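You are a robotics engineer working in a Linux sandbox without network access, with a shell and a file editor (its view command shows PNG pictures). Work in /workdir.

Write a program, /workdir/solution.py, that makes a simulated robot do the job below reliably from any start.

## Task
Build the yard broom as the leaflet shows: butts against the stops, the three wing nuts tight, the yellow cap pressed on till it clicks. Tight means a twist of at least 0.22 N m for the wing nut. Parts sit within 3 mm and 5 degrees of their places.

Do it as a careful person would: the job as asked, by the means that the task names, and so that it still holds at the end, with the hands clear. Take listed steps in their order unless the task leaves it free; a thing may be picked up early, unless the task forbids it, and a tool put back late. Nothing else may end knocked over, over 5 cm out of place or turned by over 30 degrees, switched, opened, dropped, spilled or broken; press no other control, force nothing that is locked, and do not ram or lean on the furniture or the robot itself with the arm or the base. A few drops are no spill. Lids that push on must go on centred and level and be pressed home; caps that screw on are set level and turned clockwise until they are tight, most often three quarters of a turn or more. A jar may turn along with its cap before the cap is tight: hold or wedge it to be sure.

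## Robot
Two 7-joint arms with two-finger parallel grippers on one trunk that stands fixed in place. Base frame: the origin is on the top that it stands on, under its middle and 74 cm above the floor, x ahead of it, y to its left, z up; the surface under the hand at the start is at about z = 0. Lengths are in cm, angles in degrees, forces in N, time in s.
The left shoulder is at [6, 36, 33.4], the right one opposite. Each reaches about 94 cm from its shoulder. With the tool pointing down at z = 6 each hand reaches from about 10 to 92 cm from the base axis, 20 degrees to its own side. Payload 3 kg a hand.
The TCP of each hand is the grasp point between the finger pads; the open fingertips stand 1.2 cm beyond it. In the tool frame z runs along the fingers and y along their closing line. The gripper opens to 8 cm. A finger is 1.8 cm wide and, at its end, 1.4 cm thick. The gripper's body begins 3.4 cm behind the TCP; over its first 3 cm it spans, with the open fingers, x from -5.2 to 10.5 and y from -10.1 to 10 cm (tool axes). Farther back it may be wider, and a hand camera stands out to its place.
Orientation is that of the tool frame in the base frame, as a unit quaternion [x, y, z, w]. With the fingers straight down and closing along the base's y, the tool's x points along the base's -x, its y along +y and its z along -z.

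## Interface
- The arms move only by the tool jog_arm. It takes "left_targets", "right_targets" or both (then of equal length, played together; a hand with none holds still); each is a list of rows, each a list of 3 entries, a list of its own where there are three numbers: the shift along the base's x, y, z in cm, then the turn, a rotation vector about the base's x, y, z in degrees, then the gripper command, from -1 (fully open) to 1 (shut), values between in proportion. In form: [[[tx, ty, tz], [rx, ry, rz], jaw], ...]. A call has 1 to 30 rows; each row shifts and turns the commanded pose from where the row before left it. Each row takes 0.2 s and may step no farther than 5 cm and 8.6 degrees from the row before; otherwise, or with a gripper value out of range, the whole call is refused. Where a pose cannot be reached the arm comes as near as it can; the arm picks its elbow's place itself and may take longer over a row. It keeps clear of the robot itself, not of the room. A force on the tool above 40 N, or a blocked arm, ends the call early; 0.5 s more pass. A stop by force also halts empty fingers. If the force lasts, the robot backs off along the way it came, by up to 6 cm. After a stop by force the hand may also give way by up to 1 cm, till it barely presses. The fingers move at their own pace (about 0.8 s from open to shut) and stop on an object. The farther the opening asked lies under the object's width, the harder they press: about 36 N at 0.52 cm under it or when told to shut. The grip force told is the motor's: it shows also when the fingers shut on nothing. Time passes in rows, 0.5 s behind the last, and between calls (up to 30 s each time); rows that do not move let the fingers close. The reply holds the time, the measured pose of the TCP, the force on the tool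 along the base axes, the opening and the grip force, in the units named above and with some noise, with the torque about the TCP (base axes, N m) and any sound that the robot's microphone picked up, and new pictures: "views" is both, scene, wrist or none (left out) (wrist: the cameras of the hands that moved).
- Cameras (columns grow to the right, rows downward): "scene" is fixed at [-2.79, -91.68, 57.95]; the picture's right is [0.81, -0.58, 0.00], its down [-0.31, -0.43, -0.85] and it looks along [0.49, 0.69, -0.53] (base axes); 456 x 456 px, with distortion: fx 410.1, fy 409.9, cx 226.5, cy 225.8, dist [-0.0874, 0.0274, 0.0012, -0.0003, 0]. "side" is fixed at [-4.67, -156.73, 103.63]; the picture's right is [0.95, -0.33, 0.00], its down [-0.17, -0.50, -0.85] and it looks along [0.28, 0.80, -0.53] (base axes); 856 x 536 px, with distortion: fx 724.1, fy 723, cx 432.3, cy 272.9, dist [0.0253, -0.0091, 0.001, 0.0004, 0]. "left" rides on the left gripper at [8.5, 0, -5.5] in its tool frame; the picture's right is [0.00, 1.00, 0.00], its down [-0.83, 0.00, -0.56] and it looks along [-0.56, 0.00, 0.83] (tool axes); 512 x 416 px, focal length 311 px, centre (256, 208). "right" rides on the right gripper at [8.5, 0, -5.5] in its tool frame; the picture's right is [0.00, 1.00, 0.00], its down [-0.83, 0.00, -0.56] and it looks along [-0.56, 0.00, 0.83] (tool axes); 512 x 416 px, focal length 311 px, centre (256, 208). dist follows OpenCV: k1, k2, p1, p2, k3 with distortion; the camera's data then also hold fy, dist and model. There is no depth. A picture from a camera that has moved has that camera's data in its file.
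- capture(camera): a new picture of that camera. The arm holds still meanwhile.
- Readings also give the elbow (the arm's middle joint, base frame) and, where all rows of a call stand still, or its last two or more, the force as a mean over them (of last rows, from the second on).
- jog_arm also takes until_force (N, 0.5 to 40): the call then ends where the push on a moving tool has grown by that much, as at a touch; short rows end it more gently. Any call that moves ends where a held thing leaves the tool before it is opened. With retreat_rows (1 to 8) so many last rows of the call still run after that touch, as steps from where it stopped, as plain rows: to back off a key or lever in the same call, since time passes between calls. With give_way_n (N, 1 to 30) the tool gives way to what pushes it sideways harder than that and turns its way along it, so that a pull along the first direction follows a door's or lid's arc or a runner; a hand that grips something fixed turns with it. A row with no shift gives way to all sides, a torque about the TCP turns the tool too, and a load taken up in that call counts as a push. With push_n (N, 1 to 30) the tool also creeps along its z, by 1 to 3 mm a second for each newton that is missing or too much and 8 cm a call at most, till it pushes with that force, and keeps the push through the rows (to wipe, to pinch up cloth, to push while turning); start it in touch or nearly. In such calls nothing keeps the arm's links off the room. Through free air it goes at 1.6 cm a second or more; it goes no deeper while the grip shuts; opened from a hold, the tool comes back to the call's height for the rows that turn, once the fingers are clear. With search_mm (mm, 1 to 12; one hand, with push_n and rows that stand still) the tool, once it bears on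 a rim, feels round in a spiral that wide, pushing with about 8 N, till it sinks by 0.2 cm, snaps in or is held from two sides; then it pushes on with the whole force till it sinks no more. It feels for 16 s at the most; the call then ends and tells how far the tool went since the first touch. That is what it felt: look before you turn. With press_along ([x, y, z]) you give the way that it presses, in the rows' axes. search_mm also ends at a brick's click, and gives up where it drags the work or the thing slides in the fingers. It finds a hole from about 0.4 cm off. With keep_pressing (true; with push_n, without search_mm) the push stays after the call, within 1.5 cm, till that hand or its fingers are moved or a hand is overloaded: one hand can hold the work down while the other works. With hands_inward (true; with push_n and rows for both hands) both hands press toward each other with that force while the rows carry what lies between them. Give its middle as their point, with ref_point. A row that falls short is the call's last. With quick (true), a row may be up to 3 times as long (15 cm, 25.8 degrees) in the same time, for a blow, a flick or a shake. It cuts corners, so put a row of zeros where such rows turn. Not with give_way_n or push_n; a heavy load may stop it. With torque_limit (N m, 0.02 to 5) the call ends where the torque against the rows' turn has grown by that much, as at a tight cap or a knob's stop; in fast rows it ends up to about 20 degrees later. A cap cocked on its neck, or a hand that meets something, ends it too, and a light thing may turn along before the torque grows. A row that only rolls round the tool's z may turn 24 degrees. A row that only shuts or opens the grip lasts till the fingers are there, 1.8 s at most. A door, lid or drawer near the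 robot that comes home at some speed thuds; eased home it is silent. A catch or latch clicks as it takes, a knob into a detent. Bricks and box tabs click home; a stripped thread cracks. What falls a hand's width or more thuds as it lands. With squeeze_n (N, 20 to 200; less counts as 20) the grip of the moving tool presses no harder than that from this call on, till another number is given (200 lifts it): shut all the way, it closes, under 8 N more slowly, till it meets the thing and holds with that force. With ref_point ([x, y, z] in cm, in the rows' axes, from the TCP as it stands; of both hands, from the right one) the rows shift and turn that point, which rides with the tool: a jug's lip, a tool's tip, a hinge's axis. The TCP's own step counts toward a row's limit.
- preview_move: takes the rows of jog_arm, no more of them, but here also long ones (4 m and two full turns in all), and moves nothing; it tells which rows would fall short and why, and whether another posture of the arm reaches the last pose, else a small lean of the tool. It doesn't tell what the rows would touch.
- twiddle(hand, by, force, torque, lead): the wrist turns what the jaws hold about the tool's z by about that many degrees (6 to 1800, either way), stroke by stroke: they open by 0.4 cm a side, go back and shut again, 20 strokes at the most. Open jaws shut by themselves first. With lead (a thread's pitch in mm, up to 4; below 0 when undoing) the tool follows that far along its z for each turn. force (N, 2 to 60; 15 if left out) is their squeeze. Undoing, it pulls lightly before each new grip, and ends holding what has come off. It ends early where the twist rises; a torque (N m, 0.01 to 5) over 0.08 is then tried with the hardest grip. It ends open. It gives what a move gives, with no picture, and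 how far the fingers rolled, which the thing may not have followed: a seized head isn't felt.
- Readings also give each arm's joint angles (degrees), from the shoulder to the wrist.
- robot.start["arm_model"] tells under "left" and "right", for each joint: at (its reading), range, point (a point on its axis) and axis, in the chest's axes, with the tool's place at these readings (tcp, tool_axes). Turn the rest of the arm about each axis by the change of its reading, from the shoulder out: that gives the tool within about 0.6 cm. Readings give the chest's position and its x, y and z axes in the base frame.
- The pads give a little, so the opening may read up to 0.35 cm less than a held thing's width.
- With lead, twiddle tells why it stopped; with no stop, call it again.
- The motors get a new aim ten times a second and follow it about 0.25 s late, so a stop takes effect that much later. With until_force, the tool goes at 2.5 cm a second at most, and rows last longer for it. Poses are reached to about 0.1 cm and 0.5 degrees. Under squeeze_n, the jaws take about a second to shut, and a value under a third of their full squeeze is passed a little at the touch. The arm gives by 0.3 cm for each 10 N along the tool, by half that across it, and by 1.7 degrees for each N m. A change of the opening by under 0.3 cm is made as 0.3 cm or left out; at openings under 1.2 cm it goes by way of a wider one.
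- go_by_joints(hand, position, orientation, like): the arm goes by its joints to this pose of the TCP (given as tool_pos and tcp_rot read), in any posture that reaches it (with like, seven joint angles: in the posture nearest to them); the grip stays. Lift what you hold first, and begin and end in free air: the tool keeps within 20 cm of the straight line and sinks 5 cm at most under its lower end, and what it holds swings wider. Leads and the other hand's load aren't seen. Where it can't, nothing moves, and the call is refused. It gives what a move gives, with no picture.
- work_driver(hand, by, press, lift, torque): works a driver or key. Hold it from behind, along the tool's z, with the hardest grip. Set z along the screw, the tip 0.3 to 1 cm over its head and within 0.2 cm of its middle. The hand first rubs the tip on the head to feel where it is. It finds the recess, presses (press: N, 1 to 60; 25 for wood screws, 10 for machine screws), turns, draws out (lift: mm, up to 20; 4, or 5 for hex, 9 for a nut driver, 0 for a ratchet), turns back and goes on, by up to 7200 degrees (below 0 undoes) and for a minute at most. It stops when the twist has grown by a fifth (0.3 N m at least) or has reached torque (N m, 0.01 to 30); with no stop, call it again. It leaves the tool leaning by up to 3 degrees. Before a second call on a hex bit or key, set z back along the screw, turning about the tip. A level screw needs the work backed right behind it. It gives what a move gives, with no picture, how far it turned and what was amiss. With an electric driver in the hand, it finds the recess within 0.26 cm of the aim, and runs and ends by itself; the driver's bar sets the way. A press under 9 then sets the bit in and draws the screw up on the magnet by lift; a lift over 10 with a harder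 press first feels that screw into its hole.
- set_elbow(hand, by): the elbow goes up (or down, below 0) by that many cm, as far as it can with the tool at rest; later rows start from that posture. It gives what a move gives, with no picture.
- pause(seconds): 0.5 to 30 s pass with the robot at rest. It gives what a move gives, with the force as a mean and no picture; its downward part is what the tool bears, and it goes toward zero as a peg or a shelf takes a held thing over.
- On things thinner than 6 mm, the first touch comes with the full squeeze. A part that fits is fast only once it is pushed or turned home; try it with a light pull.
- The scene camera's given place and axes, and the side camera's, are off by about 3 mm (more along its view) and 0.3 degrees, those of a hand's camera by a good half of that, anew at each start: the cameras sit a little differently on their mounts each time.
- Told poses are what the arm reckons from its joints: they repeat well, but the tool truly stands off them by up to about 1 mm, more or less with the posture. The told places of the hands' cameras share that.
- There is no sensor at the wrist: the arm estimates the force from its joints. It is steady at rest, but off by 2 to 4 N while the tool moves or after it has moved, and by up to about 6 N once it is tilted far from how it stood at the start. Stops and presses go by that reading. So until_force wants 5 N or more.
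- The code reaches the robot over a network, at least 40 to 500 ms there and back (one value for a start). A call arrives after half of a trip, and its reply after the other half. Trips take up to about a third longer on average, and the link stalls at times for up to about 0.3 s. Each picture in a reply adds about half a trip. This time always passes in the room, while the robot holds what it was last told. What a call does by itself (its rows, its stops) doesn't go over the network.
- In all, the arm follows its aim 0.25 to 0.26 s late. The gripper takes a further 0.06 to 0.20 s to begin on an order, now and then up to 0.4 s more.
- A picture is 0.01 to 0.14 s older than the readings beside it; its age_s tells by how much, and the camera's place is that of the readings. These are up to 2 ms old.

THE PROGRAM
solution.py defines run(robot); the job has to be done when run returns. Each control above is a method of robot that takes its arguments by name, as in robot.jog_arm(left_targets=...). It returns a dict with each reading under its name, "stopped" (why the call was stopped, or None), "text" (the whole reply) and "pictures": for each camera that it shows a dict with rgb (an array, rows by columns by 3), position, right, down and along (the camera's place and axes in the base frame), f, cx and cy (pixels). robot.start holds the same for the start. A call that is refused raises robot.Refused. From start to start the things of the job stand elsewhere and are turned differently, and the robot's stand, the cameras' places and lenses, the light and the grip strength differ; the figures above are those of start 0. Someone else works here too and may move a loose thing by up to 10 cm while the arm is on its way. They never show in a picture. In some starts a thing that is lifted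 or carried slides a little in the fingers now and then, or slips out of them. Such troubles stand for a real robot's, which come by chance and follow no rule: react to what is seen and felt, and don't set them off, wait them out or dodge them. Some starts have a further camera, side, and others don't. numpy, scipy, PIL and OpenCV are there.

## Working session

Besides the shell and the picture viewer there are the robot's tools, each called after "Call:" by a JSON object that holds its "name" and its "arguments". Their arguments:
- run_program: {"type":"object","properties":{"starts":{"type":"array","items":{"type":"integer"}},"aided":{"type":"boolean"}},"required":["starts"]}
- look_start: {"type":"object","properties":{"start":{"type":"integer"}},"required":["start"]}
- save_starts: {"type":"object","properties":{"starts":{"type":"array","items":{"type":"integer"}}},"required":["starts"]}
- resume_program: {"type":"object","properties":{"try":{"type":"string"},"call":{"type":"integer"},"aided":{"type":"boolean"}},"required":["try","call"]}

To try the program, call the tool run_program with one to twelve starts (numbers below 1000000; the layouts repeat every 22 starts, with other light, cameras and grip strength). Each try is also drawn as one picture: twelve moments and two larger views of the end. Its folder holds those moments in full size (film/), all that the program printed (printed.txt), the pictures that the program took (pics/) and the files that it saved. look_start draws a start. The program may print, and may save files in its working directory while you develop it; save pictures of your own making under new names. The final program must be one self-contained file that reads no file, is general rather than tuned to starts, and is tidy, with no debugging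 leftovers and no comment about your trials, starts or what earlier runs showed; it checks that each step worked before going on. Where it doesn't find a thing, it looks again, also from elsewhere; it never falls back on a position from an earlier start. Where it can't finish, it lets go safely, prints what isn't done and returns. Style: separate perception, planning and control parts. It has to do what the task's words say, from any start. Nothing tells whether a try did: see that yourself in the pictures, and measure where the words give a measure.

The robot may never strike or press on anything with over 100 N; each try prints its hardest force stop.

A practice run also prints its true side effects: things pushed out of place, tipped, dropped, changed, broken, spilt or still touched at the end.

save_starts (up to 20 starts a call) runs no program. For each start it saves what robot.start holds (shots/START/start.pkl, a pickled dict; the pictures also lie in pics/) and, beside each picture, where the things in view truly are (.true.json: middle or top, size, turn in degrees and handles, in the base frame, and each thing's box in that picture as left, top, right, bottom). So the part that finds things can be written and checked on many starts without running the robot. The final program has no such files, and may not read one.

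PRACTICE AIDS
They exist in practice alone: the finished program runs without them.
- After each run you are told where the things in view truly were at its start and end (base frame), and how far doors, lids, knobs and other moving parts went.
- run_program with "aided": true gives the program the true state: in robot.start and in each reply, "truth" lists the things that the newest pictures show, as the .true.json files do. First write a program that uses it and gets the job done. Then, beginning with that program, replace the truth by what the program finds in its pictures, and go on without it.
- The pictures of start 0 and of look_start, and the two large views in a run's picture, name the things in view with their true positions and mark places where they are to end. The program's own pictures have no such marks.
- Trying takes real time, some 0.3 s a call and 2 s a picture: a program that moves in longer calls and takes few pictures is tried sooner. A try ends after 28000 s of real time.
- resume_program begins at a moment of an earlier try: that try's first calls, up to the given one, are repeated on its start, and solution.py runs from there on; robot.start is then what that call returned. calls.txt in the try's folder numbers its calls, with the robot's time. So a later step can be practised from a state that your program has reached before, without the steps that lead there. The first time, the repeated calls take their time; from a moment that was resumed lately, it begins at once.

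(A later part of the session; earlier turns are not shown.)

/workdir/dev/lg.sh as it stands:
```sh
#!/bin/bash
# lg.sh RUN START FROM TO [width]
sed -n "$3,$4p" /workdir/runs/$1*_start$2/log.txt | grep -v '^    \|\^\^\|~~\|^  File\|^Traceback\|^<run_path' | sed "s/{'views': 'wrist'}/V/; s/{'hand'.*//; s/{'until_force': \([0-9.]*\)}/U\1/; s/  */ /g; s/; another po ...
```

```bash
cd /workdir && grep -n -E "^(NEXT|TROUBLE|found|site|stock|==)" runs/036_start22/log.txt | cut -c1-170 | head -70; dev/lg.sh 036 22 455 472 200;  dev/lg.sh 036 22 608 652 200
```

```text
41:stock washer (51.46,5.67,1.90 y3.0 t0.0,0.0)
42:stock washer (51.20,10.66,1.90 y3.0 t0.0,0.0)
43:stock washer (50.94,15.65,1.90 y3.0 t0.0,0.0)
44:stock shell (31.58,7.42,0.00 y165.4 t0.0,0.0)
45:stock bundle (24.31,-23.95,0.90 y-85.6 t1.0,-0.0)
46:stock bundle (31.48,-21.77,0.90 y-89.5 t1.0,-0.0)
47:stock bundle (18.02,-23.86,0.90 y-88.8 t1.0,-0.0)
48:stock bundle (41.23,-23.32,0.91 y-89.8 t1.0,-0.0)
49:stock bundle (36.24,-22.71,0.90 y-89.9 t1.0,-0.0)
50:stock bundle (46.07,-23.34,0.90 y-89.9 t1.0,-0.0)
51:stock bundle (50.83,-23.28,0.90 y-89.8 t1.0,-0.0)
52:stock bundle (56.42,-16.66,0.89 y-89.9 t1.0,-0.0)
53:stock clamp bar (57.19,4.42,2.33 y3.1 t0.0,0.0)
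54:stock handle (21.99,-13.36,1.22 y0.1 t0.0,0.0)
55:stock cover (64.46,36.55,0.01 y18.8 t0.0,0.0)
56:stock grip (45.61,-18.90,0.01 y0.0 t90.0,0.0)
57:stock cap (8.49,-12.64,1.40 y8.9 t0.0,0.0)
58:stock wing nut (52.08,-3.41,0.80 y2.5 t0.0,0.0)
59:stock wing nut (45.79,17.11,0.70 y-94.3 t-0.4,89.5)
60:stock wing nut (46.25,-5.03,0.70 y-79.1 t0.4,89.6)
61:stock robot (6.00,36.00,0.00 y0.0 t0.0,0.0)
62:stock robot (6.00,-36.00,0.00 y0.0 t0.0,0.0)
63:stock pole (0.00,0.00,0.00 y0.0 t0.0,0.0)
64:stock wall (87.50,0.00,0.00 y0.0 t0.0,0.0)
65:stock tray (54.24,4.31,0.00 y3.0 t0.0,0.0)
66:stock leaflet (66.43,-11.41,0.00 y2.8 t58.0,0.0)
67:stock wall (0.00,53.25,0.00 y90.0 t0.0,0.0)
68:stock other work (-0.00,-61.79,-0.00 y0.0 t0.0,0.0)
97:site (33.00,0.00,0.00 y-82.0 t0.0,0.0) -5.3 -0.5
126:site (36.00,2.00,0.00 y-86.0 t0.0,0.0) -5.0 -0.2
154:site (35.00,2.00,0.00 y-58.0 t0.0,0.0) -5.0 -0.8
155:== checkpoint p1 at call 43
157:NEXT grip right aside [ 45.61 -18.9    9.01  30.   -55.    -0.  ] [44.99 24.26  2.54 30.   28.    0.  ] (52.73,28.73,1.44 y-150.0 t7.0,29.8)
174:NEXT wing nut left aside [44.59 -5.35  1.52 10.88 20.   -0.  ] [ 18.2   -6.41   2.18 -64.12 -48.    -0.  ] (18.15,-6.30,0.31 y-153.7 t0.2,22.0)
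190:TROUBLE the wing nut is not where it was
233:found wing nut (42.07,2.84,0.70 y-104.1 t0.7,89.2)
234:NEXT wing nut left aside [ 40.67   3.19   1.28 -14.08  -0.     0.  ] [ 63.47  16.13   1.28 -14.08  -0.     0.  ] (64.87,15.78,0.70 y-104.1 t0.7,89.2)
254:NEXT shell left IN [  29.35    8.      1.92 -194.55   -0.      0.  ] [ 36.22   0.05   1.92 -58.    -0.     0.  ] (35.00,2.00,0.00 y-58.0 t0.0,0.0)
285:== checkpoint p2 at call 149
287:NEXT bundle right IN [ 41.29 -39.31   1.79 -89.8    1.    -0.  ] [ 35.13  20.56   2.09 113.96  -0.     0.  ] (41.62,5.94,1.49 y114.0 t0.0,0.0)
318:== checkpoint p3 at call 177
320:NEXT bundle right IN [ 36.26 -38.7    1.78 -89.94   1.    -0.  ] [ 32.6   19.37   2.1  116.42  -0.     0.  ] (39.72,5.04,1.50 y116.4 t0.0,0.0)
345:== checkpoint p4 at call 198
347:NEXT bundle left IN [ 31.61 -35.25   1.74 -89.46   1.    -0.01] [  31.23   15.85    2.1  -241.12   -0.      0.  ] (37.75,4.03,1.50 y118.9 t0.0,0.0)
390:== checkpoint p5 at call 238
392:NEXT bundle right IN [ 46.1  -39.33   1.78 -89.91   1.    -0.  ] [ 27.64  16.71   2.1  120.71  -0.     0.  ] (35.81,2.96,1.50 y120.7 t0.0,0.0)
428:== checkpoint p6 at call 271
430:NEXT bundle right IN [ 50.89 -39.27   1.78 -89.79   1.    -0.  ] [ 25.32  15.25   2.1  123.07  -0.     0.  ] (34.05,1.84,1.50 y123.1 t0.0,0.0)
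456:== checkpoint p7 at call 293
458:NEXT bundle right IN [ 56.43 -32.65   1.77 -89.95   1.    -0.  ] [ 22.67  13.49   2.1  124.19  -0.     0.  ] (31.66,0.26,1.50 y124.2 t0.0,0.0)
470:TROUBLE the right hand has no clear way
498:NEXT bundle right IN [ 56.65 -30.68   1.74 -89.34   1.     0.  ] [ 24.07  11.42   2.1  124.19  -0.     0.  ] (31.66,0.26,1.50 y124.2 t0.0,0.0)
509:TROUBLE the right hand has no clear way
537:NEXT bundle left aside [ 24.4  -25.14   1.54 -85.57  19.    -0.03] [ 25.16 -20.28   2.1  -70.57  18.     0.  ] (24.76,-19.15,1.48 y-70.6 t-0.0,0.0)
588:NEXT bundle left aside [ 26.91 -26.27   1.63 -71.3    1.     0.  ] [ 27.8  -24.55   2.08 -41.3   -0.     0.  ] (22.17,-19.60,1.48 y-41.3 t0.0,0.0)
609:NEXT bundle left IN [ 31.83 -29.07   1.74 -42.2    1.     0.  ] [  24.07   11.42    2.1  -235.81   -0.      0.  ] (31.66,0.26,1.50 y124.2 t0.0,0.0)
620:TROUBLE the left hand has no clear way
650:TROUBLE the bundle cannot be moved
690:TROUBLE the bundle cannot be moved
729:TROUBLE the bundle cannot be moved
768:TROUBLE the bundle cannot be moved
807:TROUBLE the bundle cannot be moved
846:TROUBLE the bundle cannot be moved
885:TROUBLE the bundle cannot be moved
964:== checkpoint fail at call 450
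SEATS [0.56, 0.79, 0.4, 0.44, 0.02]
== checkpoint p7 at call 293
cpu 51
NEXT bundle right IN [ 56.43 -32.65 1.77 -89.95 1. -0. ] [ 22.67 13.49 2.1 124.19 -0. 0. ] (31.66,0.26,1.50 y124.2 t0.0,0.0)
 #295 557.9 R24 [ 56.45 -21.68 8.7 ] [-89.8 0.8 0.2] F[-1.9 0.5 1.2] Mz0.02 w3.46 e9 {'hardest press of base, trunk or arm so far': '34 N', 'stops so far': 1}
 #296 560.0 go_by_joints R0 [ 56.5 -21.67 8.71] [-89.8 0.9 0.2] F[-1.8 -0.3 -0.3] Mz-0.1 w3.46 e1 
 #297 561.1 R1 [ 56.5 -21.68 8.69] [-89.8 0.8 0.2] F[-1.8 -0.3 -0.2] Mz-0.1 w3.46 e1 V {'hardest press of base, trunk or arm so far': '34 N', 'stops so far': 1}
refit bundle (56.42,-16.66,0.89 y-89.9 t1.0,-0.0) -> (56.43,-16.99,0.89 y-89.5 t1.0,-0.0) 0.66 110
 #298 563.0 R4 [ 56.52 -32.96 4.81] [-89.8 0.9 0.1] F[0.5 1.6 1.4] Mz-0.02 w3.46 e1 {'hardest press of base, trunk or arm so far': '34 N', 'stops so far': 1}
 #299 565.0 R6 [ 56.56 -33.01 1.83] [-89.8 0.9 0.2] F[-1.5 -0.1 1.5] Mz0.16 w3.46 e2 U8.0 {'hardest press of base, trunk or arm so far': '34 N', 'stops so far': 1}
 #300 566.5 R1 [ 56.56 -33.01 1.84] [-89.3 1. 0.2] F[-1.3 0.1 1.4] Mz0.19 w1.98 e2 {'hardest press of base, trunk or arm so far': '34 N', 'stops so far': 1}
width 1.98 expected 2.1
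 #301 567.6 R1 [ 56.56 -33.01 1.84] [-89.3 1. 0.2] F[-1.2 0. 1.4] Mz0.18 w1.98 e2 V {'hardest press of base, trunk or arm so far': '34 N', 'stops so far': 1}
in hand bundle [0.03 0.03 0.04] [-0.01 -0.21 0.37] 0.65 48
 #302 569.5 R4 [ 56.47 -32.99 8.8 ] [-89.3 0.9 0.2] F[-2.9 1.4 -0.6] Mz-0.16 w1.98 e1 {'hardest press of base, trunk or arm so far': '34 N', 'stops so far': 1}
TROUBLE the right hand has no clear way
refit bundle (22.19,-19.70,0.90 y-41.1 t1.0,0.0) -> (21.84,-20.01,0.90 y-42.2 t1.0,0.0) 0.83 116
NEXT bundle left IN [ 31.83 -29.07 1.74 -42.2 1. 0. ] [ 24.07 11.42 2.1 -235.81 -0. 0. ] (31.66,0.26,1.50 y124.2 t0.0,0.0)
 #406 727.6 L3 [ 25.51 -23.35 8.58] [-42.5 0.9 0.1] F[0. 0.4 0.1] Mz0.18 w3.42 e-1 {'hardest press of base, trunk or arm so far': '34 N', 'stops so far': 1}
 #407 728.7 L1 [ 25.54 -23.35 8.58] [-42.3 0.9 0.1] F[0.1 0.3 0.1] Mz0.18 w3.42 e-1 V {'hardest press of base, trunk or arm so far': '34 N', 'stops so far': 1}
refit bundle (21.84,-20.01,0.90 y-42.2 t1.0,0.0) -> (21.82,-20.02,0.90 y-42.1 t1.0,0.0) 0.75 110
 #408 730.5 L3 [ 31.92 -29.06 4.84] [-42.2 1.1 -0.3] F[-1. -0.1 -0.6] Mz0.17 w3.42 e-0 {'hardest press of base, trunk or arm so far': '34 N', 'stops so far': 1}
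 #409 732.8 L7 [ 31.96 -29.08 1.71] [-42.3 1.1 -0.3] F[-0.1 0.2 1.5] Mz0.13 w3.42 e0 U8.0 {'hardest press of base, trunk or arm so far': '34 N', 'stops so far': 1}
 #410 734.3 L1 [ 31.96 -29.08 1.72] [-42.3 1.1 -0.3] F[-0.1 0.4 1.7] Mz0.16 w1.86 e0 {'hardest press of base, trunk or arm so far': '34 N', 'stops so far': 1}
width 1.86 expected 2.0
 #411 735.3 L1 [ 31.96 -29.08 1.72] [-42.3 1.1 -0.3] F[0.1 0.3 1.7] Mz0.16 w1.86 e0 V {'hardest press of base, trunk or arm so far': '34 N', 'stops so far': 1}
in hand bundle [ 0.06 -0.02 0.03] [ 0.01 -0.09 -0.02] 0.66 47
 #412 737.2 L4 [ 31.95 -28.97 8.61] [-42.2 1.1 -0.2] F[ 0.1 0.3 -1.3] Mz0.06 w1.86 e0 {'hardest press of base, trunk or arm so far': '34 N', 'stops so far': 1}
TROUBLE the left hand has no clear way
 #413 738.8 L1 [ 31.97 -29.03 8.71] [-42.3 1. -0.4] F[ 0.2 0.1 -1. ] Mz0.17 w1.86 e0 {'hardest press of base, trunk or arm so far': '34 N', 'stops so far': 1}
 #414 740.9 L4 [ 31.93 -28.95 15.73] [-42.2 1.1 -0.2] F[ 0.2 0.7 -1.5] Mz-0.02 w1.86 e3 {'hardest press of base, trunk or arm so far': '34 N', 'stops so far': 1}
 #415 742.0 R1 [ 26.6 -60.5 42. ] [-49.9 0.4 0.2] F[-2.1 1.6 2.2] Mz-0.09 w3.26 e3 {'hardest press of base, trunk or arm so far': '34 N', 'stops so far': 1}
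 #416 743.3 R1 [ 26.6 -60.5 42.05] [-49.9 0.4 0.2] F[-2.1 1.3 2.2] Mz-0.08 w4.45 e3 {'hardest press of base, trunk or arm so far': '34 N', 'stops so far': 1}
 #418 745.8 L4 [ 31.88 -29.02 8.62] [-42.3 1.1 -0.3] F[-0.5 0.1 0.1] Mz0.16 w1.86 e3 {'hardest press of base, trunk or arm so far': '34 N', 'stops so far': 1}
 #419 747.2 go_by_joints L0 [ 31.87 -29.05 8.67] [-42.3 1. -0.2] F[ 0.2 0.2 -0.6] Mz0.23 w1.86 e0 
 #420 748.3 L1 [ 31.92 -28.91 8.6 ] [-42.2 1. -0.2] F[-0.3 0.7 -0.4] Mz0.23 w1.86 e0 {'hardest press of base, trunk or arm so far': '34 N', 'stops so far': 1}
 #421 749.8 L3 [ 31.89 -29.07 3.25] [-42.2 1.5 -0.5] F[0.6 0. 1.1] Mz0.1 w1.86 e0 {'hardest press of base, trunk or arm so far': '34 N', 'stops so far': 1}
 #422 751.9 L6 [ 31.91 -29.07 1.73] [-42.2 1.4 -0.4] F[0.8 0.3 1.3] Mz0.08 w1.86 e0 U6.0 {'hardest press of base, trunk or arm so far': '34 N', 'stops so far': 1}
 #423 753.4 L1 [ 31.92 -29.06 1.61] [-42.2 1.4 -0.4] F[0.2 0.9 2.2] Mz0.13 w3.26 e0 {'hardest press of base, trunk or arm so far': '34 N', 'stops so far': 1}
 #424 755.0 L4 [ 31.77 -28.91 8.62] [-42.2 1.4 -0.4] F[-0.8 -0.4 -0.3] Mz0.15 w3.26 e0 {'hardest press of base, trunk or arm so far': '34 N', 'stops so far': 1}
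 #425 756.1 L1 [ 31.78 -28.94 8.64] [-42.2 1.4 -0.4] F[-0.7 -0.7 -0.3] Mz0.15 w3.26 e0 V {'hardest press of base, trunk or arm so far': '34 N', 'stops so far': 1}
refit bundle (21.82,-20.03,0.90 y-42.2 t1.0,0.0) -> (21.77,-19.95,0.90 y-42.3 t1.0,0.0) 0.82 90
TROUBLE the bundle cannot be moved
```

```bash
cd /workdir && cat tmp/p2.py tmp/e4.py; ls runs/036_start22 | grep -v '^v0' | head -40
```

```text
import sys; sys.path.insert(0,'/workdir/dev')
from tl import *
buf=[]
def log(*a):
    if a[0]=='   ': buf.append(a[1][:4]+a[2][0].upper()+('' if isinstance(a[3],str) else '>%.0f,%.0f'%tuple(a[3])))
    else:
        t=' '.join(b for b in buf if '>' in b or VERB>400); print('  ',*a,'|',t[-VERB:],flush=True); buf.clear()
prog.log=log; prog.fp=lambda p:f'({p.p[0]:.0f},{p.p[1]:.0f},{p.yaw:.0f})'
import os
VERB=int(os.environ.get('VERB',150))
KINDS={k.name:k for k in vars(prog).values() if isinstance(k,Kind)}
S0=pickle.load(open('/workdir/shots/0/start.pkl','rb'))
EXTRA={12:[lying_nut((60.5,10,.7),40),Pose.flat(50.3,-3,.8,0)],15:[Pose((43.31,27.72,.7),lying_nut((0,0,0),139.7-90).R)]}
def shop(s,run=None):
    d=run or sorted(glob.glob(f'/workdir/runs/02[234]_start{s}/shop.pkl'))[-1]
    parts,fx=pickle.load(open(d,'rb'))
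    w=Workshop([Arm(h,S0['arm_model'][h],S0['chest position']) for h in('left','right')])
    w.parts=[Thing(KINDS[n],Pose(p,R)) for n,p,R in parts]; w.fixtures=[Thing(KINDS[n],Pose(p,R)) for n,p,R in fx]
    wall=w.all(WALL)[-1].pose.p[1]
    for arm,other in zip(w.arms,w.arms[::-1]):
        arm.cramped,arm.parking=wall-arm.shoulder[1]<42,w.parking_stance(arm); w.barriers[other]=arm.barrier(arm.parking)
    if not run:
        if s==18: w.parts=[t for t in w.parts if not(t.kind is NUT and t.pose.p[0]<25)]+[Thing(NUT,Pose((61.46,47.02,.7),lying_nut((0,0,0),-44.5+90).R))]
        if s==13: [t for t in w.all(NUT) if abs(t.pose.p[1]-24.6)<.5][0].pose.p[2]=1.5
        w.parts+=[Thing(NUT,p) for p in EXTRA.get(s,[])]
    return w
def plan(s):
    w=shop(s); t=time.time(); print('start',s,'tray',prog.fp(w.one(TRAY).pose))
    try: w.choose_site()
    except Trouble as e: print('  FAIL',e,round(time.time()-t)); return
    print('  ->',prog.fp(w.site),round(time.time()-t),flush=True)
if __name__=='__main__':
    for s in sys.argv[1:]: plan(int(s))
import sys; sys.path.insert(0,'/workdir/tmp')
from p2 import *
def why(w,t):
    ob=w.obstacles(t)
    for g in t.kind.grasps(t.pose)[:16]:
        o=[]
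        for arm in w.arms:
            tool=t.pose@g.tool; st=arm.stance(tool); hand=gripper_balls(round(g.opening,1)); way=np.array([st,raised(st,3),backed(st,7)])
            o.append(f"{arm.side[0]} low{lowest(moved(tool,hand)):.2f} ease{arm.ease(way):.1f} gap{gap_between(arm.bulk(way),w.barriers[arm]):.1f} {[x.kind.name for x in ob.near(moved(tool,hand),.1)]}{[x.kind.name for x in ob.near(moved(stance_pose(way[2]),hand),.9)]} {ob.meet_arm(arm,st)*1}")
        print('   ',g.cost,st.round(),*o)
if __name__=='__main__':
    w=shop(17); why(w,w.one(CAP))
    w=shop(21); why(w,w.all(NUT)[2]); print([(t.kind.name,t.middle.round(1)) for t in w.parts if np.linalg.norm(t.middle-w.all(NUT)[2].middle)<9])
calls.txt
ck.txt
ck_fail.pkl
ck_p1.pkl
ck_p2.pkl
ck_p3.pkl
ck_p4.pkl
ck_p5.pkl
ck_p6.pkl
ck_p7.pkl
film
film.png
log.txt
pics
printed.txt
shop.pkl
solution.py
sv0.pkl
sv1.pkl
sv2.pkl
sv3.pkl
sv4.pkl
sv5.pkl
sv6.pkl
sv7.pkl
```

```bash
cd /workdir && sed -i "s/| cut -c1/| sed \"s\/ {'hardest.*\/\/; s\/ {'stops so far.*\/\/\" | cut -c1/" dev/lg.sh; dev/lg.sh 036 29 275 322 170; dev/lg.sh 036 29 408 545 170 | grep -v "go_by_j"
```

```text
 #139 242.7 L1 [36.16 47.03 42.05] [20. -0.1 -0.3] F[-0.5 -0.5 0.1] Mz0.08 w4.0 e0 
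 #140 243.7 L1 [36.16 47.03 42.05] [20. -0.1 -0.3] F[-0.4 -0.5 0. ] Mz0.09 w5.22 e0 
 #141 244.4 R1 [ 59.96 -32.57 8.86] [-84.9 1. 0.3] F[-0.7 -0.3 -2.6] Mz-0.09 w1.97 e1 
 #142 246.1 R4 [ 59.91 -32.49 15.81] [-84.9 1. 0.3] F[-0.9 0.3 -1.1] Mz-0.3 w0.0 e1 stopped in row 4 (right hand): the held thing left the tool; the commanded pose is now
TROUBLE the right arm was held up: stopped in row 4 (right hand): the held thing left the tool; the commanded pose is now the measured one
 #143 246.8 L1 [36.16 47.02 42.05] [20. -0.1 -0.3] F[-0.6 -0.6 0.1] Mz0.07 w5.22 e0 
 #144 247.8 L1 [36.16 47.03 42.05] [20. -0.1 -0.3] F[-0.5 -0.5 0.2] Mz0.09 w6.41 e0 
 #145 248.6 R1 [ 59.91 -32.49 15.8 ] [-84.9 1. 0.3] F[-1. 0.2 -1.2] Mz-0.3 w0.0 e1 
 #146 249.6 R1 [ 59.91 -32.49 15.8 ] [-84.9 1. 0.3] F[-0.9 0.3 -0.9] Mz-0.31 w1.19 e1 
 #148 252.9 R10 [ 65.41 -34.89 28.01] [-25. -19.9 -0.2] F[-1.5 -1.8 -1.3] Mz-0.06 w7.95 e-0 
 #149 253.7 R1 [ 65.41 -34.88 28.02] [-25.1 -19.9 -0.2] F[-1.6 -1.8 -1.5] Mz-0.07 w7.95 e-0 V 
found bundle (58.17,-16.59,0.90 y-84.2 t1.0,0.0)
NEXT bundle right IN [ 59.53 -30.01 1.74 -84.24 1. 0. ] [37.46 13.37 2.1 98.18 -0. 0. ] (39.38,0.00,1.50 y98.2 t0.0,0.0)
 #151 257.5 R10 [ 58.74 -21.45 8.67] [-83.8 1.1 -0.1] F[-1.7 -0.4 -1.2] Mz0.0 w3.31 e1 
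 #152 258.3 R1 [ 58.74 -21.45 8.66] [-83.9 1. -0.1] F[-1.6 -0.4 -1.1] Mz0.0 w3.31 e1 V 
refit bundle (58.17,-16.59,0.90 y-84.2 t1.0,0.0) -> (58.19,-16.59,0.90 y-84.4 t1.0,0.0) 0.73 110
 #153 259.6 R3 [ 59.56 -30. 4.78] [-84.3 1. -0. ] F[-0.8 -0.4 -2. ] Mz0.1 w3.31 e2 
 #154 261.6 R7 [ 59.6 -30.03 1.78] [-84.4 1. -0. ] F[-0.1 0.8 0.5] Mz0.16 w3.31 e2 U8.0 
 #155 262.6 R1 [ 59.59 -30.04 1.77] [-84.4 1. -0. ] F[-0.1 0.8 0.8] Mz0.15 w1.86 e2 
width 1.86 expected 2.0
 #156 263.4 R1 [ 59.59 -30.04 1.77] [-84.4 1. -0. ] F[-0.1 0.6 0.7] Mz0.14 w1.86 e2 V 
in hand bundle [0.01 0.01 0.04] [-0. -0.13 0.1 ] 0.74 46
 #157 264.9 R4 [ 59.52 -29.98 8.74] [-84.4 1. -0.1] F[-1. -0.1 -2. ] Mz-0.14 w1.86 e2 
TROUBLE the right hand has no clear way
 #223 443.9 L4 [ 36.38 -29.26 8.74] [-89.7 0.8 0.2] F[-0.6 0. -3.4] Mz-0.02 w3.39 e1 
 #224 444.7 L1 [ 36.39 -29.25 8.75] [-89.6 0.9 0.2] F[-0.5 -0.1 -3.4] Mz-0.04 w3.39 e1 V 
refit bundle (36.29,-13.57,0.90 y-89.7 t1.0,-0.0) -> (36.26,-13.68,0.90 y-89.8 t1.0,-0.0) 0.72 80
 #225 445.7 L2 [ 36.46 -29.62 4.95] [-90.2 0.9 -0.2] F[-0.9 -0.7 -2.1] Mz0.02 w3.39 e1 
 #226 447.3 L5 [ 36.27 -29.4 4.67] [-89.7 1.4 0.2] F[-0.1 -0.1 -2.1] Mz0.18 w3.39 e1 
 #227 449.1 L6 [ 36.27 -29.41 1.72] [-89.7 1.4 0.2] F[ 1. 0.2 -3. ] Mz0.21 w3.39 e2 U8.0 
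 #228 450.4 L1 [ 36.26 -29.41 1.73] [-89.7 1.4 0.2] F[ 0.8 -0.1 -2.8] Mz0.21 w1.97 e2 
width 1.97 expected 2.1
 #229 451.8 L4 [ 36.31 -29.33 8.7 ] [-89.7 1.4 0.2] F[-0.6 0. -4.1] Mz0.0 w0.0 e2 stopped in row 4 (left hand): the held thing left the tool; the commanded pose is now th
TROUBLE the left arm was held up: stopped in row 4 (left hand): the held thing left the tool; the commanded pose is now the measured one
 #230 452.6 L1 [ 36.31 -29.35 8.71] [-89.7 1.4 0.2] F[-0.6 0. -4.2] Mz0.03 w0.0 e2 
 #231 453.5 L1 [ 36.31 -29.35 8.7 ] [-89.7 1.4 0.2] F[-0.7 0.2 -4.1] Mz0.01 w1.19 e2 
 #232 454.9 L4 [ 36.29 -29.17 15.72] [-89.7 1.4 0.2] F[-0.9 1.1 -2.5] Mz-0.11 w1.19 e2 
 #233 455.7 R1 [ 26.69 -60.46 42.13] [-49.9 -0.1 -0. ] F[-2.6 0.9 -0.6] Mz0.08 w3.39 e-5 
 #234 456.7 R1 [ 26.69 -60.46 42.13] [-49.9 -0.1 -0. ] F[-2.8 0.7 -0.6] Mz0.08 w4.61 e-5 
 #236 458.4 L4 [ 36.25 -15.71 20.36] [-70.2 1.2 0.1] F[-1.7 -0.7 -4.2] Mz0.05 w1.19 e1 
 #237 459.7 L4 [36.19 2.22 26.51] [-44.5 1.1 0.1] F[ 0. -0.7 -3.2] Mz0.14 w1.19 e0 
 #238 461.2 L4 [36.17 20.15 32.74] [-18.8 0.3 0.1] F[-0.8 0.7 -3.6] Mz0.05 w1.19 e3 
 #240 463.8 L4 [36.12 38.14 38.93] [ 7.1 0.4 -0.3] F[-0.4 0.6 -2.5] Mz0.01 w1.19 e6 
 #242 466.1 L3 [36.07 47.14 42.03] [20.1 0.2 -0.3] F[-0.3 -0.2 -1.7] Mz0.02 w1.19 e3 
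 #244 469.4 R10 [ 41.64 -32.28 27.91] [-29.9 -19.9 -0.1] F[-0.7 -1.6 2.1] Mz-0.1 w8.0 e3 
 #245 470.2 R1 [ 41.64 -32.31 27.93] [-29.9 -19.9 -0.1] F[-0.8 -1.7 2.2] Mz-0.1 w8.0 e3 V 
found bundle (36.06,-12.93,0.90 y-89.3 t1.0,-0.0)
NEXT bundle left aside [ 36.25 -28.92 1.78 -89.33 1. -0.01] [ 14. -10.25 2.08 -89.33 -0. 0. ] (13.82,5.75,1.48 y-89.3 t0.0,0.0)
 #247 499.8 R10 [ 26.59 -60.59 42.08] [-50.1 -0.1 -0. ] F[-2.4 1.6 -0.9] Mz-0.04 w8.0 e-5 
 #249 501.5 L4 [36.15 34.41 36.51] [1.6 0.1 0.1] F[-1.4 0.7 -2.3] Mz0.03 w3.39 e-1 
 #250 502.9 L4 [36.16 17.68 29.06] [-22. 0.6 -0.2] F[-0.8 -0.3 -1.8] Mz0.1 w3.39 e-5 
 #252 506.2 L4 [36.23 0.94 21.64] [-46.7 0.5 -0. ] F[ 0.5 -0.3 -1.5] Mz0.12 w3.39 e-0 
 #254 508.6 L4 [ 36.27 -16.12 14.33] [-71. 0.7 -0.2] F[ 1.2 -0.1 -2.6] Mz-0.02 w3.39 e1 
 #255 510.8 L4 [ 36.27 -28.67 8.79] [-89.5 1.3 -0. ] F[ 0.2 -1.1 -3. ] Mz0.07 w3.39 e2 
 #257 512.6 L1 [ 36.29 -28.73 8.8 ] [-89.5 1.3 -0. ] F[-0.5 -1.3 -2.9] Mz-0.08 w3.39 e-0 V 
refit bundle (36.06,-12.93,0.90 y-89.3 t1.0,-0.0) -> (35.94,-13.07,0.90 y-89.3 t1.0,-0.0) 0.74 80
 #258 513.8 L2 [ 36.24 -28.82 4.77] [-89.5 1.1 -0. ] F[-0.8 -2.2 -3.9] Mz0.06 w3.39 e0 
 #259 515.5 L6 [ 36.24 -28.87 1.78] [-89.5 1.3 -0. ] F[-0.5 -0.8 -2.9] Mz0.31 w3.39 e0 U8.0 
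 #260 516.7 L1 [ 36.26 -28.87 1.79] [-89.2 1. -0. ] F[ 0. -0.9 -3.2] Mz0.06 w1.97 e0 
width 1.97 expected 2.1
 #261 518.1 L4 [ 36.23 -28.76 8.76] [-89.2 1. -0. ] F[-0.8 -0.8 -3.1] Mz-0.02 w1.97 e0 
 #263 519.6 L4 [ 28.82 -22.6 8.94] [-89.2 1.1 0.1] F[ 1.3 -0.9 -3.4] Mz0.07 w1.97 e-0 
 #264 521.0 L4 [ 19.04 -14.19 9. ] [-89.4 0. 0.2] F[ 0.3 1.3 -2. ] Mz0.09 w1.97 e0 
 #265 522.2 L3 [ 14.12 -10.13 9.01] [-89.1 -0.2 -0.2] F[ 1.5 1.9 -2.1] Mz0.18 w1.97 e0 
 #266 523.3 L3 [ 14.16 -10.17 3.68] [-89.4 -0.2 -0.2] F[ 0.5 -0.3 -0.3] Mz0.25 w1.97 e1 
 #267 524.8 L6 [ 14.17 -10.19 2.99] [-89.4 -0.3 -0.2] F[-1.8 -0.5 -3.3] Mz0.0 w1.97 e1 U6.0 stopped in row 4 (left hand): the force on the tool changed by as much as was 
 #268 525.8 L1 [ 14.14 -10.21 3. ] [-89.8 0.2 -0.3] F[-2.4 -1.2 -2.6] Mz-0.1 w3.39 e1 
 #269 527.2 L4 [ 14.12 -10.12 10.01] [-89.8 0.2 -0.3] F[-0.1 -0.2 -3.8] Mz-0.04 w3.39 e1 
 #270 528.0 L1 [ 14.14 -10.14 9.99] [-89.8 0.2 -0.3] F[-0.1 -0.2 -3.7] Mz-0.05 w3.39 e1 V 
refit bundle (13.88,5.63,2.47 y-89.4 t-0.3,-0.2) -> (13.99,5.50,2.47 y-88.9 t-0.3,-0.2) 0.64 80
NEXT bundle left aside [ 14.3 -10.5 2.98 -88.91 -0.33 -0.16] [ 14. -10.25 2.08 -88.91 -0. 0. ] (13.70,5.75,1.48 y-88.9 t0.0,0.0)
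 #272 546.9 L3 [ 14.4 -10.42 9.98] [-88.7 -0.3 0.3] F[-1. 0.1 -3.1] Mz0.0 w3.39 e1 
 #273 547.7 L1 [ 14.39 -10.41 9.98] [-88.8 -0.3 0.3] F[-0.9 0.1 -3. ] Mz0.0 w3.39 e1 V 
refit bundle (13.99,5.50,2.47 y-88.9 t-0.3,-0.2) -> (14.01,5.51,2.47 y-88.9 t-0.3,-0.2) 0.65 80
 #274 548.7 L2 [ 14.42 -10.41 5.99] [-88.8 -0.4 -0.2] F[ 0.5 0.5 -2.3] Mz0.26 w3.39 e1 
 #275 550.7 L7 [ 14.4 -10.38 3.05] [-88.9 -0.2 -0.2] F[ 0.1 0.3 -1.4] Mz0.17 w3.39 e1 U8.0 
 #276 551.8 L1 [ 14.4 -10.56 3.5 ] [-88.8 -0. -0.2] F[ 0. 1.1 -0.8] Mz0.1 w0.0 e1 stopped in row 1 (left hand): the force on the tool passed its limit at 40 N (the readin
width 0.0 expected 2.1
TROUBLE the fingers missed the bundle
 #277 552.6 L1 [ 14.4 -10.55 3.5 ] [-88.8 -0.1 -0.2] F[-0.1 1.1 -1.5] Mz0.09 w0.0 e1
 #278 553.8 L1 [ 14.39 -10.55 3.49] [-88.8 -0.1 -0.2] F[-0.2 0.8 -2.3] Mz0.09 w1.19 e1
 #279 555.2 L4 [ 14.45 -10.51 10.5 ] [-88.8 -0. -0.2] F[-0.2 -0.1 -2.6] Mz0.0 w1.19 e1
 #280 556.0 R1 [ 26.59 -60.59 42.07] [-50.1 -0.1 -0. ] F[-2.6 -0.9 -1.4] Mz-0.04 w8.0 e-5
 #281 556.8 R1 [ 26.59 -60.59 42.07] [-50.1 -0.1 -0. ] F[-2.6 -0.6 -1.5] Mz-0.05 w8.0 e-5
 #283 558.9 L4 [ 16.37 -11.45 17.11] [-66. -7.6 -0.1] F[-0.8 0.6 -2.7] Mz-0.11 w7.97 e0
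 #284 560.3 L4 [ 19.09 -12.68 25.71] [-36.5 -17.4 -0.1] F[-0.3 0.3 -0.6] Mz-0.25 w7.97 e-0
 #285 561.2 L2 [ 19.75 -13.06 27.93] [-28.9 -19.9 -0. ] F[-0.2 0.3 -2.2] Mz-0.08 w7.97 e-0
 #286 562.0 L1 [ 19.75 -13.05 27.91] [-28.9 -19.9 -0. ] F[-0.2 0.3 -2.3] Mz-0.11 w7.97 e-0 V
found bundle (13.79,5.55,0.90 y-88.2 t1.0,0.0)
NEXT bundle left aside [ 14.28 -10.43 1.78 -88.24 1. 0.02] [ 37.79 51.87 2.08 -148.24 -0. 0. ] (51.39,60.29,1.48 y-148.2 t0.0,0.0)
 #288 582.5 L4 [ 17.71 -11.96 20.68] [-51.5 -12.1 -0.1] F[-1.3 -1.6 -0.8] Mz0.12 w3.45 e0
 #289 584.0 L4 [ 15.04 -10.51 11.2 ] [-80.5 -1.6 -0.2] F[-0.4 -0.5 -1.4] Mz0.13 w3.45 e1
 #290 585.0 L2 [ 14.37 -10.13 8.79] [-88.4 1. 0.1] F[-2.4 -1.5 -3.3] Mz0.21 w3.45 e1
 #291 585.8 L1 [ 14.38 -10.16 8.78] [-88.4 1. 0.1] F[-2.4 -1.4 -3.1] Mz0.17 w3.45 e1 V
refit bundle (13.79,5.55,0.90 y-88.2 t1.0,0.0) -> (13.81,5.25,0.90 y-88.3 t1.0,0.0) 0.71 80
 #292 586.8 L2 [ 14.37 -10.58 4.77] [-88.4 0.9 0.2] F[-0.6 -1.2 -3.2] Mz0.01 w3.45 e1
 #293 588.6 L6 [ 14.36 -10.62 1.77] [-88.4 0.9 0.2] F[ 0.9 -0.7 -2.7] Mz0.25 w3.45 e1 U8.0
 #294 589.8 L1 [ 14.36 -10.62 1.77] [-88.4 0.9 0.2] F[ 0.7 -0.8 -2.7] Mz0.24 w2.0 e1
width 2.0 expected 2.1
 #295 591.2 L4 [ 14.36 -10.55 8.74] [-88.4 0.9 0.2] F[-1.3 -0.3 -3.3] Mz0.03 w2.0 e1
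 #297 592.7 L4 [19.75 -1.87 8.71] [-95.4 0.6 0.2] F[ 0. -1.6 -2.6] Mz0.04 w2.0 e1
 #298 594.0 L4 [27.01 9.69 8.78] [-105.8 0.6 -0.2] F[-1.4 -0.7 -2.9] Mz0.05 w2.0 e-0
 #299 595.4 L4 [34.28 21.26 8.8 ] [-115.7 -0.1 -0.1] F[-1.7 -1.5 -2.7] Mz0.04 w2.0 e0
 #301 598.2 L4 [36.7 34.67 8.86] [-129.6 -0.2 0.1] F[-1.2 -0.8 -3. ] Mz0.16 w2.0 e1
 #303 601.1 L4 [37.51 48.54 9. ] [-144.3 -0.1 0. ] F[ 0.2 -1.9 -5. ] Mz-0.02 w2.0 e0
 #305 603.5 L2 [37.77 52.1 9.05] [-148.1 0.1 -0.1] F[ 0.4 -0.3 -1.4] Mz-0.06 w2.0 e-0
 #307 606.1 L3 [37.83 52.04 3.54] [-148.1 0.3 0. ] F[-0.2 -0.5 -2.3] Mz-0.03 w2.0 e-0
 #308 607.7 L5 [37.88 52. 2.12] [-148.1 0.1 -0.1] F[-0.1 0. -3.4] Mz-0.05 w2.0 e-0 U6.0
 #309 608.7 L1 [37.87 52. 2.12] [-148.1 0.1 -0.1] F[-0.1 0. -3.1] Mz-0.09 w3.39 e-0
 #310 610.1 L4 [37.8 51.95 9.09] [-148.1 0.1 -0.1] F[ 0.1 -0.3 -2.6] Mz0.11 w3.39 e0
 #311 610.9 L1 [37.82 51.96 9.07] [-148.1 0.1 -0.1] F[ 0.1 -0.3 -2.2] Mz0.11 w3.39 e-0 V
refit bundle (51.41,60.35,0.90 y-148.1 t1.0,0.0) -> (51.22,60.80,0.90 y-148.7 t1.0,0.0) 0.71 78
TROUBLE the bundle cannot be moved
```

```bash
cd /workdir && f(){ grep -n -E "^(NEXT|TROUBLE|found|SEATS|speck)|held thing left.*now" runs/036_start$1/log.txt | awk -F: -v a=$2 -v b=$3 '$1>=a && $1<=b' | sed 's/  */ /g' | cut -c1-${4:-150}; }; f 32 200 1070; echo; f 28 300 815
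```

```text
210:NEXT bundle left aside [ 31.68 -29.52 1.78 -89.86 1. -0. ] [ 50.13 33.78 2.08 -59.86 -0. 0. ] (42.09,47.62,1.48 y-59.9 t0.0,0.0)
222: #74 126.0 L4 [ 31.58 -29.78 8.54] [-89.7 1.3 -0.2] F[-0.8 -0.4 1. ] Mz-0.16 w0.0 e2 stopped in row 4 (left hand): the held thing left the tool; t
223:TROUBLE the left arm was held up: stopped in row 4 (left hand): the held thing left the tool; the commanded pose is now the measured one
242:<run_path>.Trouble: the left arm was held up: stopped in row 4 (left hand): the held thing left the tool; the commanded pose is now the measured o
257:found bundle (31.57,-13.32,0.90 y-89.7 t1.0,-0.0)
258:NEXT bundle left aside [ 31.65 -29.31 1.78 -89.72 1. -0. ] [ 50.13 33.78 2.08 -59.72 -0. 0. ] (42.06,47.60,1.48 y-59.7 t0.0,0.0)
290:NEXT bundle right aside [ 41.3 -29.43 1.78 90.15 -1. 0. ] [ 64.07 -30.24 2.08 105.15 -0. 0. ] (59.88,-14.80,1.48 y-74.8 t0.0,0.0)
310:NEXT bundle right aside [ 50.84 -26.91 1.74 90.09 -1. 0. ] [ 31.95 36.88 2.08 -29.91 -0. 0. ] (43.65,30.15,1.48 y150.1 t0.0,0.0)
318: #147 218.4 R4 [ 50.79 -27.05 8.82] [89.6 -1.1 0.3] F[-0.7 0.9 -2.5] Mz0.02 w0.0 e2 stopped in row 4 (right hand): the held thing left the tool; t
319:TROUBLE the right arm was held up: stopped in row 4 (right hand): the held thing left the tool; the commanded pose is now the measured one
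338:<run_path>.Trouble: the right arm was held up: stopped in row 4 (right hand): the held thing left the tool; the commanded pose is now the measured
346:found bundle (51.08,-12.90,0.90 y-89.6 t1.0,-0.0)
347:NEXT bundle right aside [ 51.16 -26.39 1.74 90.36 -1. 0.01] [ 31.96 36.89 2.08 -29.64 -0. 0. ] (43.69,30.21,1.48 y150.4 t0.0,0.0)
364:NEXT bundle left aside [ 46.06 -29.39 1.78 -89.91 1. -0. ] [ 16. -8.25 2.08 -89.91 -0. 0. ] (15.97,7.75,1.48 y-89.9 t0.0,0.0)
392:NEXT bundle right aside [ 36.49 -29.48 1.78 89.92 -1. -0. ] [ 43.87 -32.22 2.08 59.92 -0. 0. ] (51.89,-18.37,1.48 y-120.1 t0.0,0.0)
416:NEXT handle left aside [39.33 -4.32 1.51 -0.87 -0. 0. ] [ 74.03 42. 1.58 -90.87 -0. 0. ] (74.27,58.00,1.28 y-90.9 t0.0,0.0)
448:NEXT cap left aside [ 28.23 -9.65 1.55 -133.92 -0. 0. ] [ 54.64 -1.33 1.63 -133.92 -0. 0. ] (55.54,-0.40,1.48 y-133.9 t0.0,0.0)
472:NEXT shell right IN [26.7 14.49 1.92 35.59 -0. 0. ] [ 38.4 -14.35 1.92 134. -0. 0. ] (40.00,-16.00,0.00 y134.0 t0.0,0.0)
499:NEXT bundle right aside [ 43.97 -31.99 1.78 60.24 -1. 0. ] [22. 9.75 2.08 90.24 -0. 0. ] (21.93,25.75,1.48 y-89.8 t0.0,0.0)
515:NEXT bundle right IN [ 55.61 -29.42 1.77 -90. 1. 0. ] [ 43.78 -34.19 2.09 -54.14 -0. 0. ] (34.41,-21.22,1.49 y-54.1 t0.0,0.0)
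537:SEATS [0.38]
540:NEXT bundle right IN [ 64.02 -30.09 1.78 -74.93 1. -0. ] [ 46.06 -32.44 2.1 -51.76 -0. 0. ] (36.15,-19.87,1.50 y-51.8 t0.0,0.0)
561:SEATS [0.09, 0.38]
564:NEXT bundle left IN [ 26.82 -26.98 1.73 -89.8 1. -0. ] [ 46.65 -28.71 2.1 -49.4 -0. 0. ] (37.86,-18.46,1.50 y-49.4 t0.0,0.0)
599:SEATS [0.27, 0.32, 0.37]
602:NEXT bundle left IN [ 49.07 35.72 1.74 -59.72 1. 0. ] [ 48.51 -26.95 2.1 -46.77 -0. 0. ] (39.26,-17.11,1.50 y-46.8 t0.0,0.0)
612:TROUBLE the bundle is not where it was
640:found bundle (40.31,46.58,0.90 y-62.1 t1.0,-0.0)
641:NEXT bundle left IN [ 46.62 34.66 1.74 -62.11 1. -0.02] [ 48.51 -26.95 2.1 -46.77 -0. 0. ] (39.26,-17.11,1.50 y-46.8 t0.0,0.0)
670:SEATS [0.28, 0.73, 0.32, 0.41]
673:NEXT bundle right IN [ 31.88 36.62 1.74 147.85 1. 0. ] [ 50.36 -25.25 2.1 -45.05 -0. 0. ] (40.82,-15.69,1.50 y-45.0 t0.0,0.0)
692:TROUBLE the bundle is not in the fingers as it was taken
719:NEXT bundle right IN [ 33.42 35.85 1.74 148.58 1. 0. ] [ 50.36 -25.25 2.1 -45.05 -0. 0. ] (40.82,-15.69,1.50 y-45.0 t0.0,0.0)
723:TROUBLE the bundle is not where it was
753:found bundle (47.69,26.63,0.90 y148.2 t1.0,-0.0)
754:NEXT bundle right IN [ 34.11 35.07 1.78 148.16 1. -0.02] [ 52.12 -27.02 2.1 -45.05 -0. 0. ] (40.82,-15.69,1.50 y-45.0 t0.0,0.0)
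768:TROUBLE the bundle is not in the fingers as it was taken
795:NEXT bundle right IN [ 34.93 34.9 1.78 148.41 1. 0. ] [ 52.12 -27.02 2.1 -45.05 -0. 0. ] (40.82,-15.69,1.50 y-45.0 t0.0,0.0)
799:TROUBLE the bundle is not where it was
829:found bundle (47.49,27.16,0.90 y148.8 t1.0,-0.0)
830:NEXT bundle right IN [ 33.81 35.43 1.78 148.83 1. -0.03] [ 52.12 -27.02 2.1 -45.05 -0. 0. ] (40.82,-15.69,1.50 y-45.0 t0.0,0.0)
844: #522 721.2 R4 [33.67 35.63 8.84] [148.4 1. -0.3] F[-0.5 -0.2 0.3] Mz0.03 w0.0 e1 stopped in row 4 (right hand): the held thing left the tool; the
845:TROUBLE the right arm was held up: stopped in row 4 (right hand): the held thing left the tool; the commanded pose is now the measured one
863:<run_path>.Trouble: the right arm was held up: stopped in row 4 (right hand): the held thing left the tool; the commanded pose is now the measured
875:found bundle (48.71,26.40,0.90 y148.5 t1.0,-0.0)
876:NEXT bundle right IN [ 35.08 34.75 1.78 148.5 1. -0.03] [ 52.12 -27.02 2.1 -45.05 -0. 0. ] (40.82,-15.69,1.50 y-45.0 t0.0,0.0)
903:SEATS [0.09, 3.36, 0.08, 1.18, 0.38]
906:NEXT bundle right IN [ 22.01 9.74 1.78 270. 1. 0. ] [ 54.31 -24.85 2.1 -42.93 -0. 0. ] (42.60,-13.96,1.50 y-42.9 t0.0,0.0)
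931:SEATS [0.08, None, 0.09, 1.19, 0.06, 0.07]
935:SEATS [0.08, None, 0.09, 1.19, 0.06, 0.07]
936:TROUBLE a bundle does not lie in its groove
959:found bundle (39.73,-17.45,0.90 y-47.9 t1.0,0.1)
960:NEXT bundle left aside [ 16.02 -8.66 1.78 -90.38 1. 0. ] [ 19.93 -0.24 2.08 -105.38 -0. 0. ] (24.18,15.19,1.48 y-105.4 t0.0,0.0)
985:NEXT bundle left IN [ 20.68 2.2 1.74 -105.61 1. 0. ] [ 54.32 -21.12 2.1 -40.61 -0. 0. ] (44.07,-12.33,1.50 y-40.6 t0.0,0.0)
1013:SEATS [0.09, 0.11, 1.2, 0.4, 0.08, 0.07]
1014:NEXT bundle left aside [ 21.48 -20.91 1.63 -93.23 1. 0. ] [ 24.46 -1.76 2.08 -93.23 -0. 0. ] (24.89,5.73,1.48 y-93.2 t0.0,0.0)
1033:NEXT bundle left IN [ 24.23 -7.62 1.74 -93.15 1. 0. ] [ 55.88 -19. 2.1 -37.94 -0. 0. ] (45.24,-10.70,1.50 y-37.9 t0.0,0.0)
1059:SEATS [0.09, 0.11, 1.19, 0.38, 0.07, 0.07, 0.04]
1062:TROUBLE the bundle cannot be moved

308:SEATS [0.65, 0.37]
311:NEXT bundle left IN [ 31.69 -37.02 1.73 -89.59 1. -0.01] [ 29.43 15.49 2.1 -237.63 -0. 0. ] (36.66,4.09,1.50 y122.4 t0.0,0.0)
340:TROUBLE the left hand has no clear way
368:NEXT bundle right IN [ 41.36 -39.51 1.78 -90.08 1. 0. ] [ 28.1 17.6 2.1 122.37 -0. 0. ] (36.66,4.09,1.50 y122.4 t0.0,0.0)
401:SEATS [0.66, 0.39, 0.4]
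404:NEXT bundle right IN [ 46.08 -39.53 1.78 -90.35 1. 0.01] [ 25.71 16.02 2.1 124.66 -0. 0. ] (34.81,2.86,1.50 y124.7 t0.0,0.0)
428:SEATS [0.67, 0.4, 0.41, None]
432:SEATS [0.67, 0.4, 0.41, None]
433:TROUBLE a bundle does not lie in its groove
458:found bundle (33.02,0.48,0.89 y119.5 t1.0,0.0)
459:NEXT bundle right IN [ 26.39 12.23 1.73 119.45 1. 0.01] [ 20.73 8.87 2.1 131.73 -0. 0. ] (29.72,-1.21,1.50 y131.7 t0.0,0.0)
469:TROUBLE the bundle is not in the fingers as it was taken
496:NEXT bundle right aside [ 61.17 -38.62 1.88 -88.14 1. 0.02] [ 60.2 -40.25 2.08 -88.14 -0. 0. ] (59.49,-18.26,1.48 y-88.1 t0.0,0.0)
514:NEXT bundle right IN [ 60.07 -34.45 1.78 -88.27 1. 0. ] [ 19.06 10.73 2.1 131.73 -0. 0. ] (29.72,-1.21,1.50 y131.7 t0.0,0.0)
537:SEATS [0.69, 0.42, 0.35, 0.45]
538:NEXT bundle left aside [ 24.77 -25.2 1.54 -87.41 19. 0.01] [ 43.34 -23.46 2.1 -87.41 18. 0. ] (43.29,-22.27,1.48 y-87.4 t-0.0,0.0)
560:TROUBLE the bundle is not where it was
593:TROUBLE the left arm was held up: stopped in row 4 (left hand): the arm was blocked; the commanded pose is now the measured one
632:TROUBLE the left arm was held up: stopped in row 3 (left hand): the arm was blocked (forearm on something outside); the commanded pose is now the 
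671:TROUBLE the left arm was held up: stopped in row 4 (left hand): the arm was blocked; the commanded pose is now the measured one
713:found bundle (23.90,-25.12,0.90 y-89.0 t1.0,-0.0)
714:NEXT bundle left aside [ 23.93 -26.31 1.54 -89. 19. -0.02] [ 43.75 -23.45 2.1 -89. 18. -0. ] (43.73,-22.25,1.48 y-89.0 t-0.0,0.0)
770:NEXT bundle right IN [ 43.9 -38.25 1.78 -89.09 1. 0. ] [ 17.01 8.83 2.1 134.05 -0. 0. ] (28.13,-2.67,1.50 y134.0 t0.0,0.0)
807:SEATS [0.69, 0.42, 0.35, 0.37, 0.45]
810:TROUBLE the bundle cannot be moved
```

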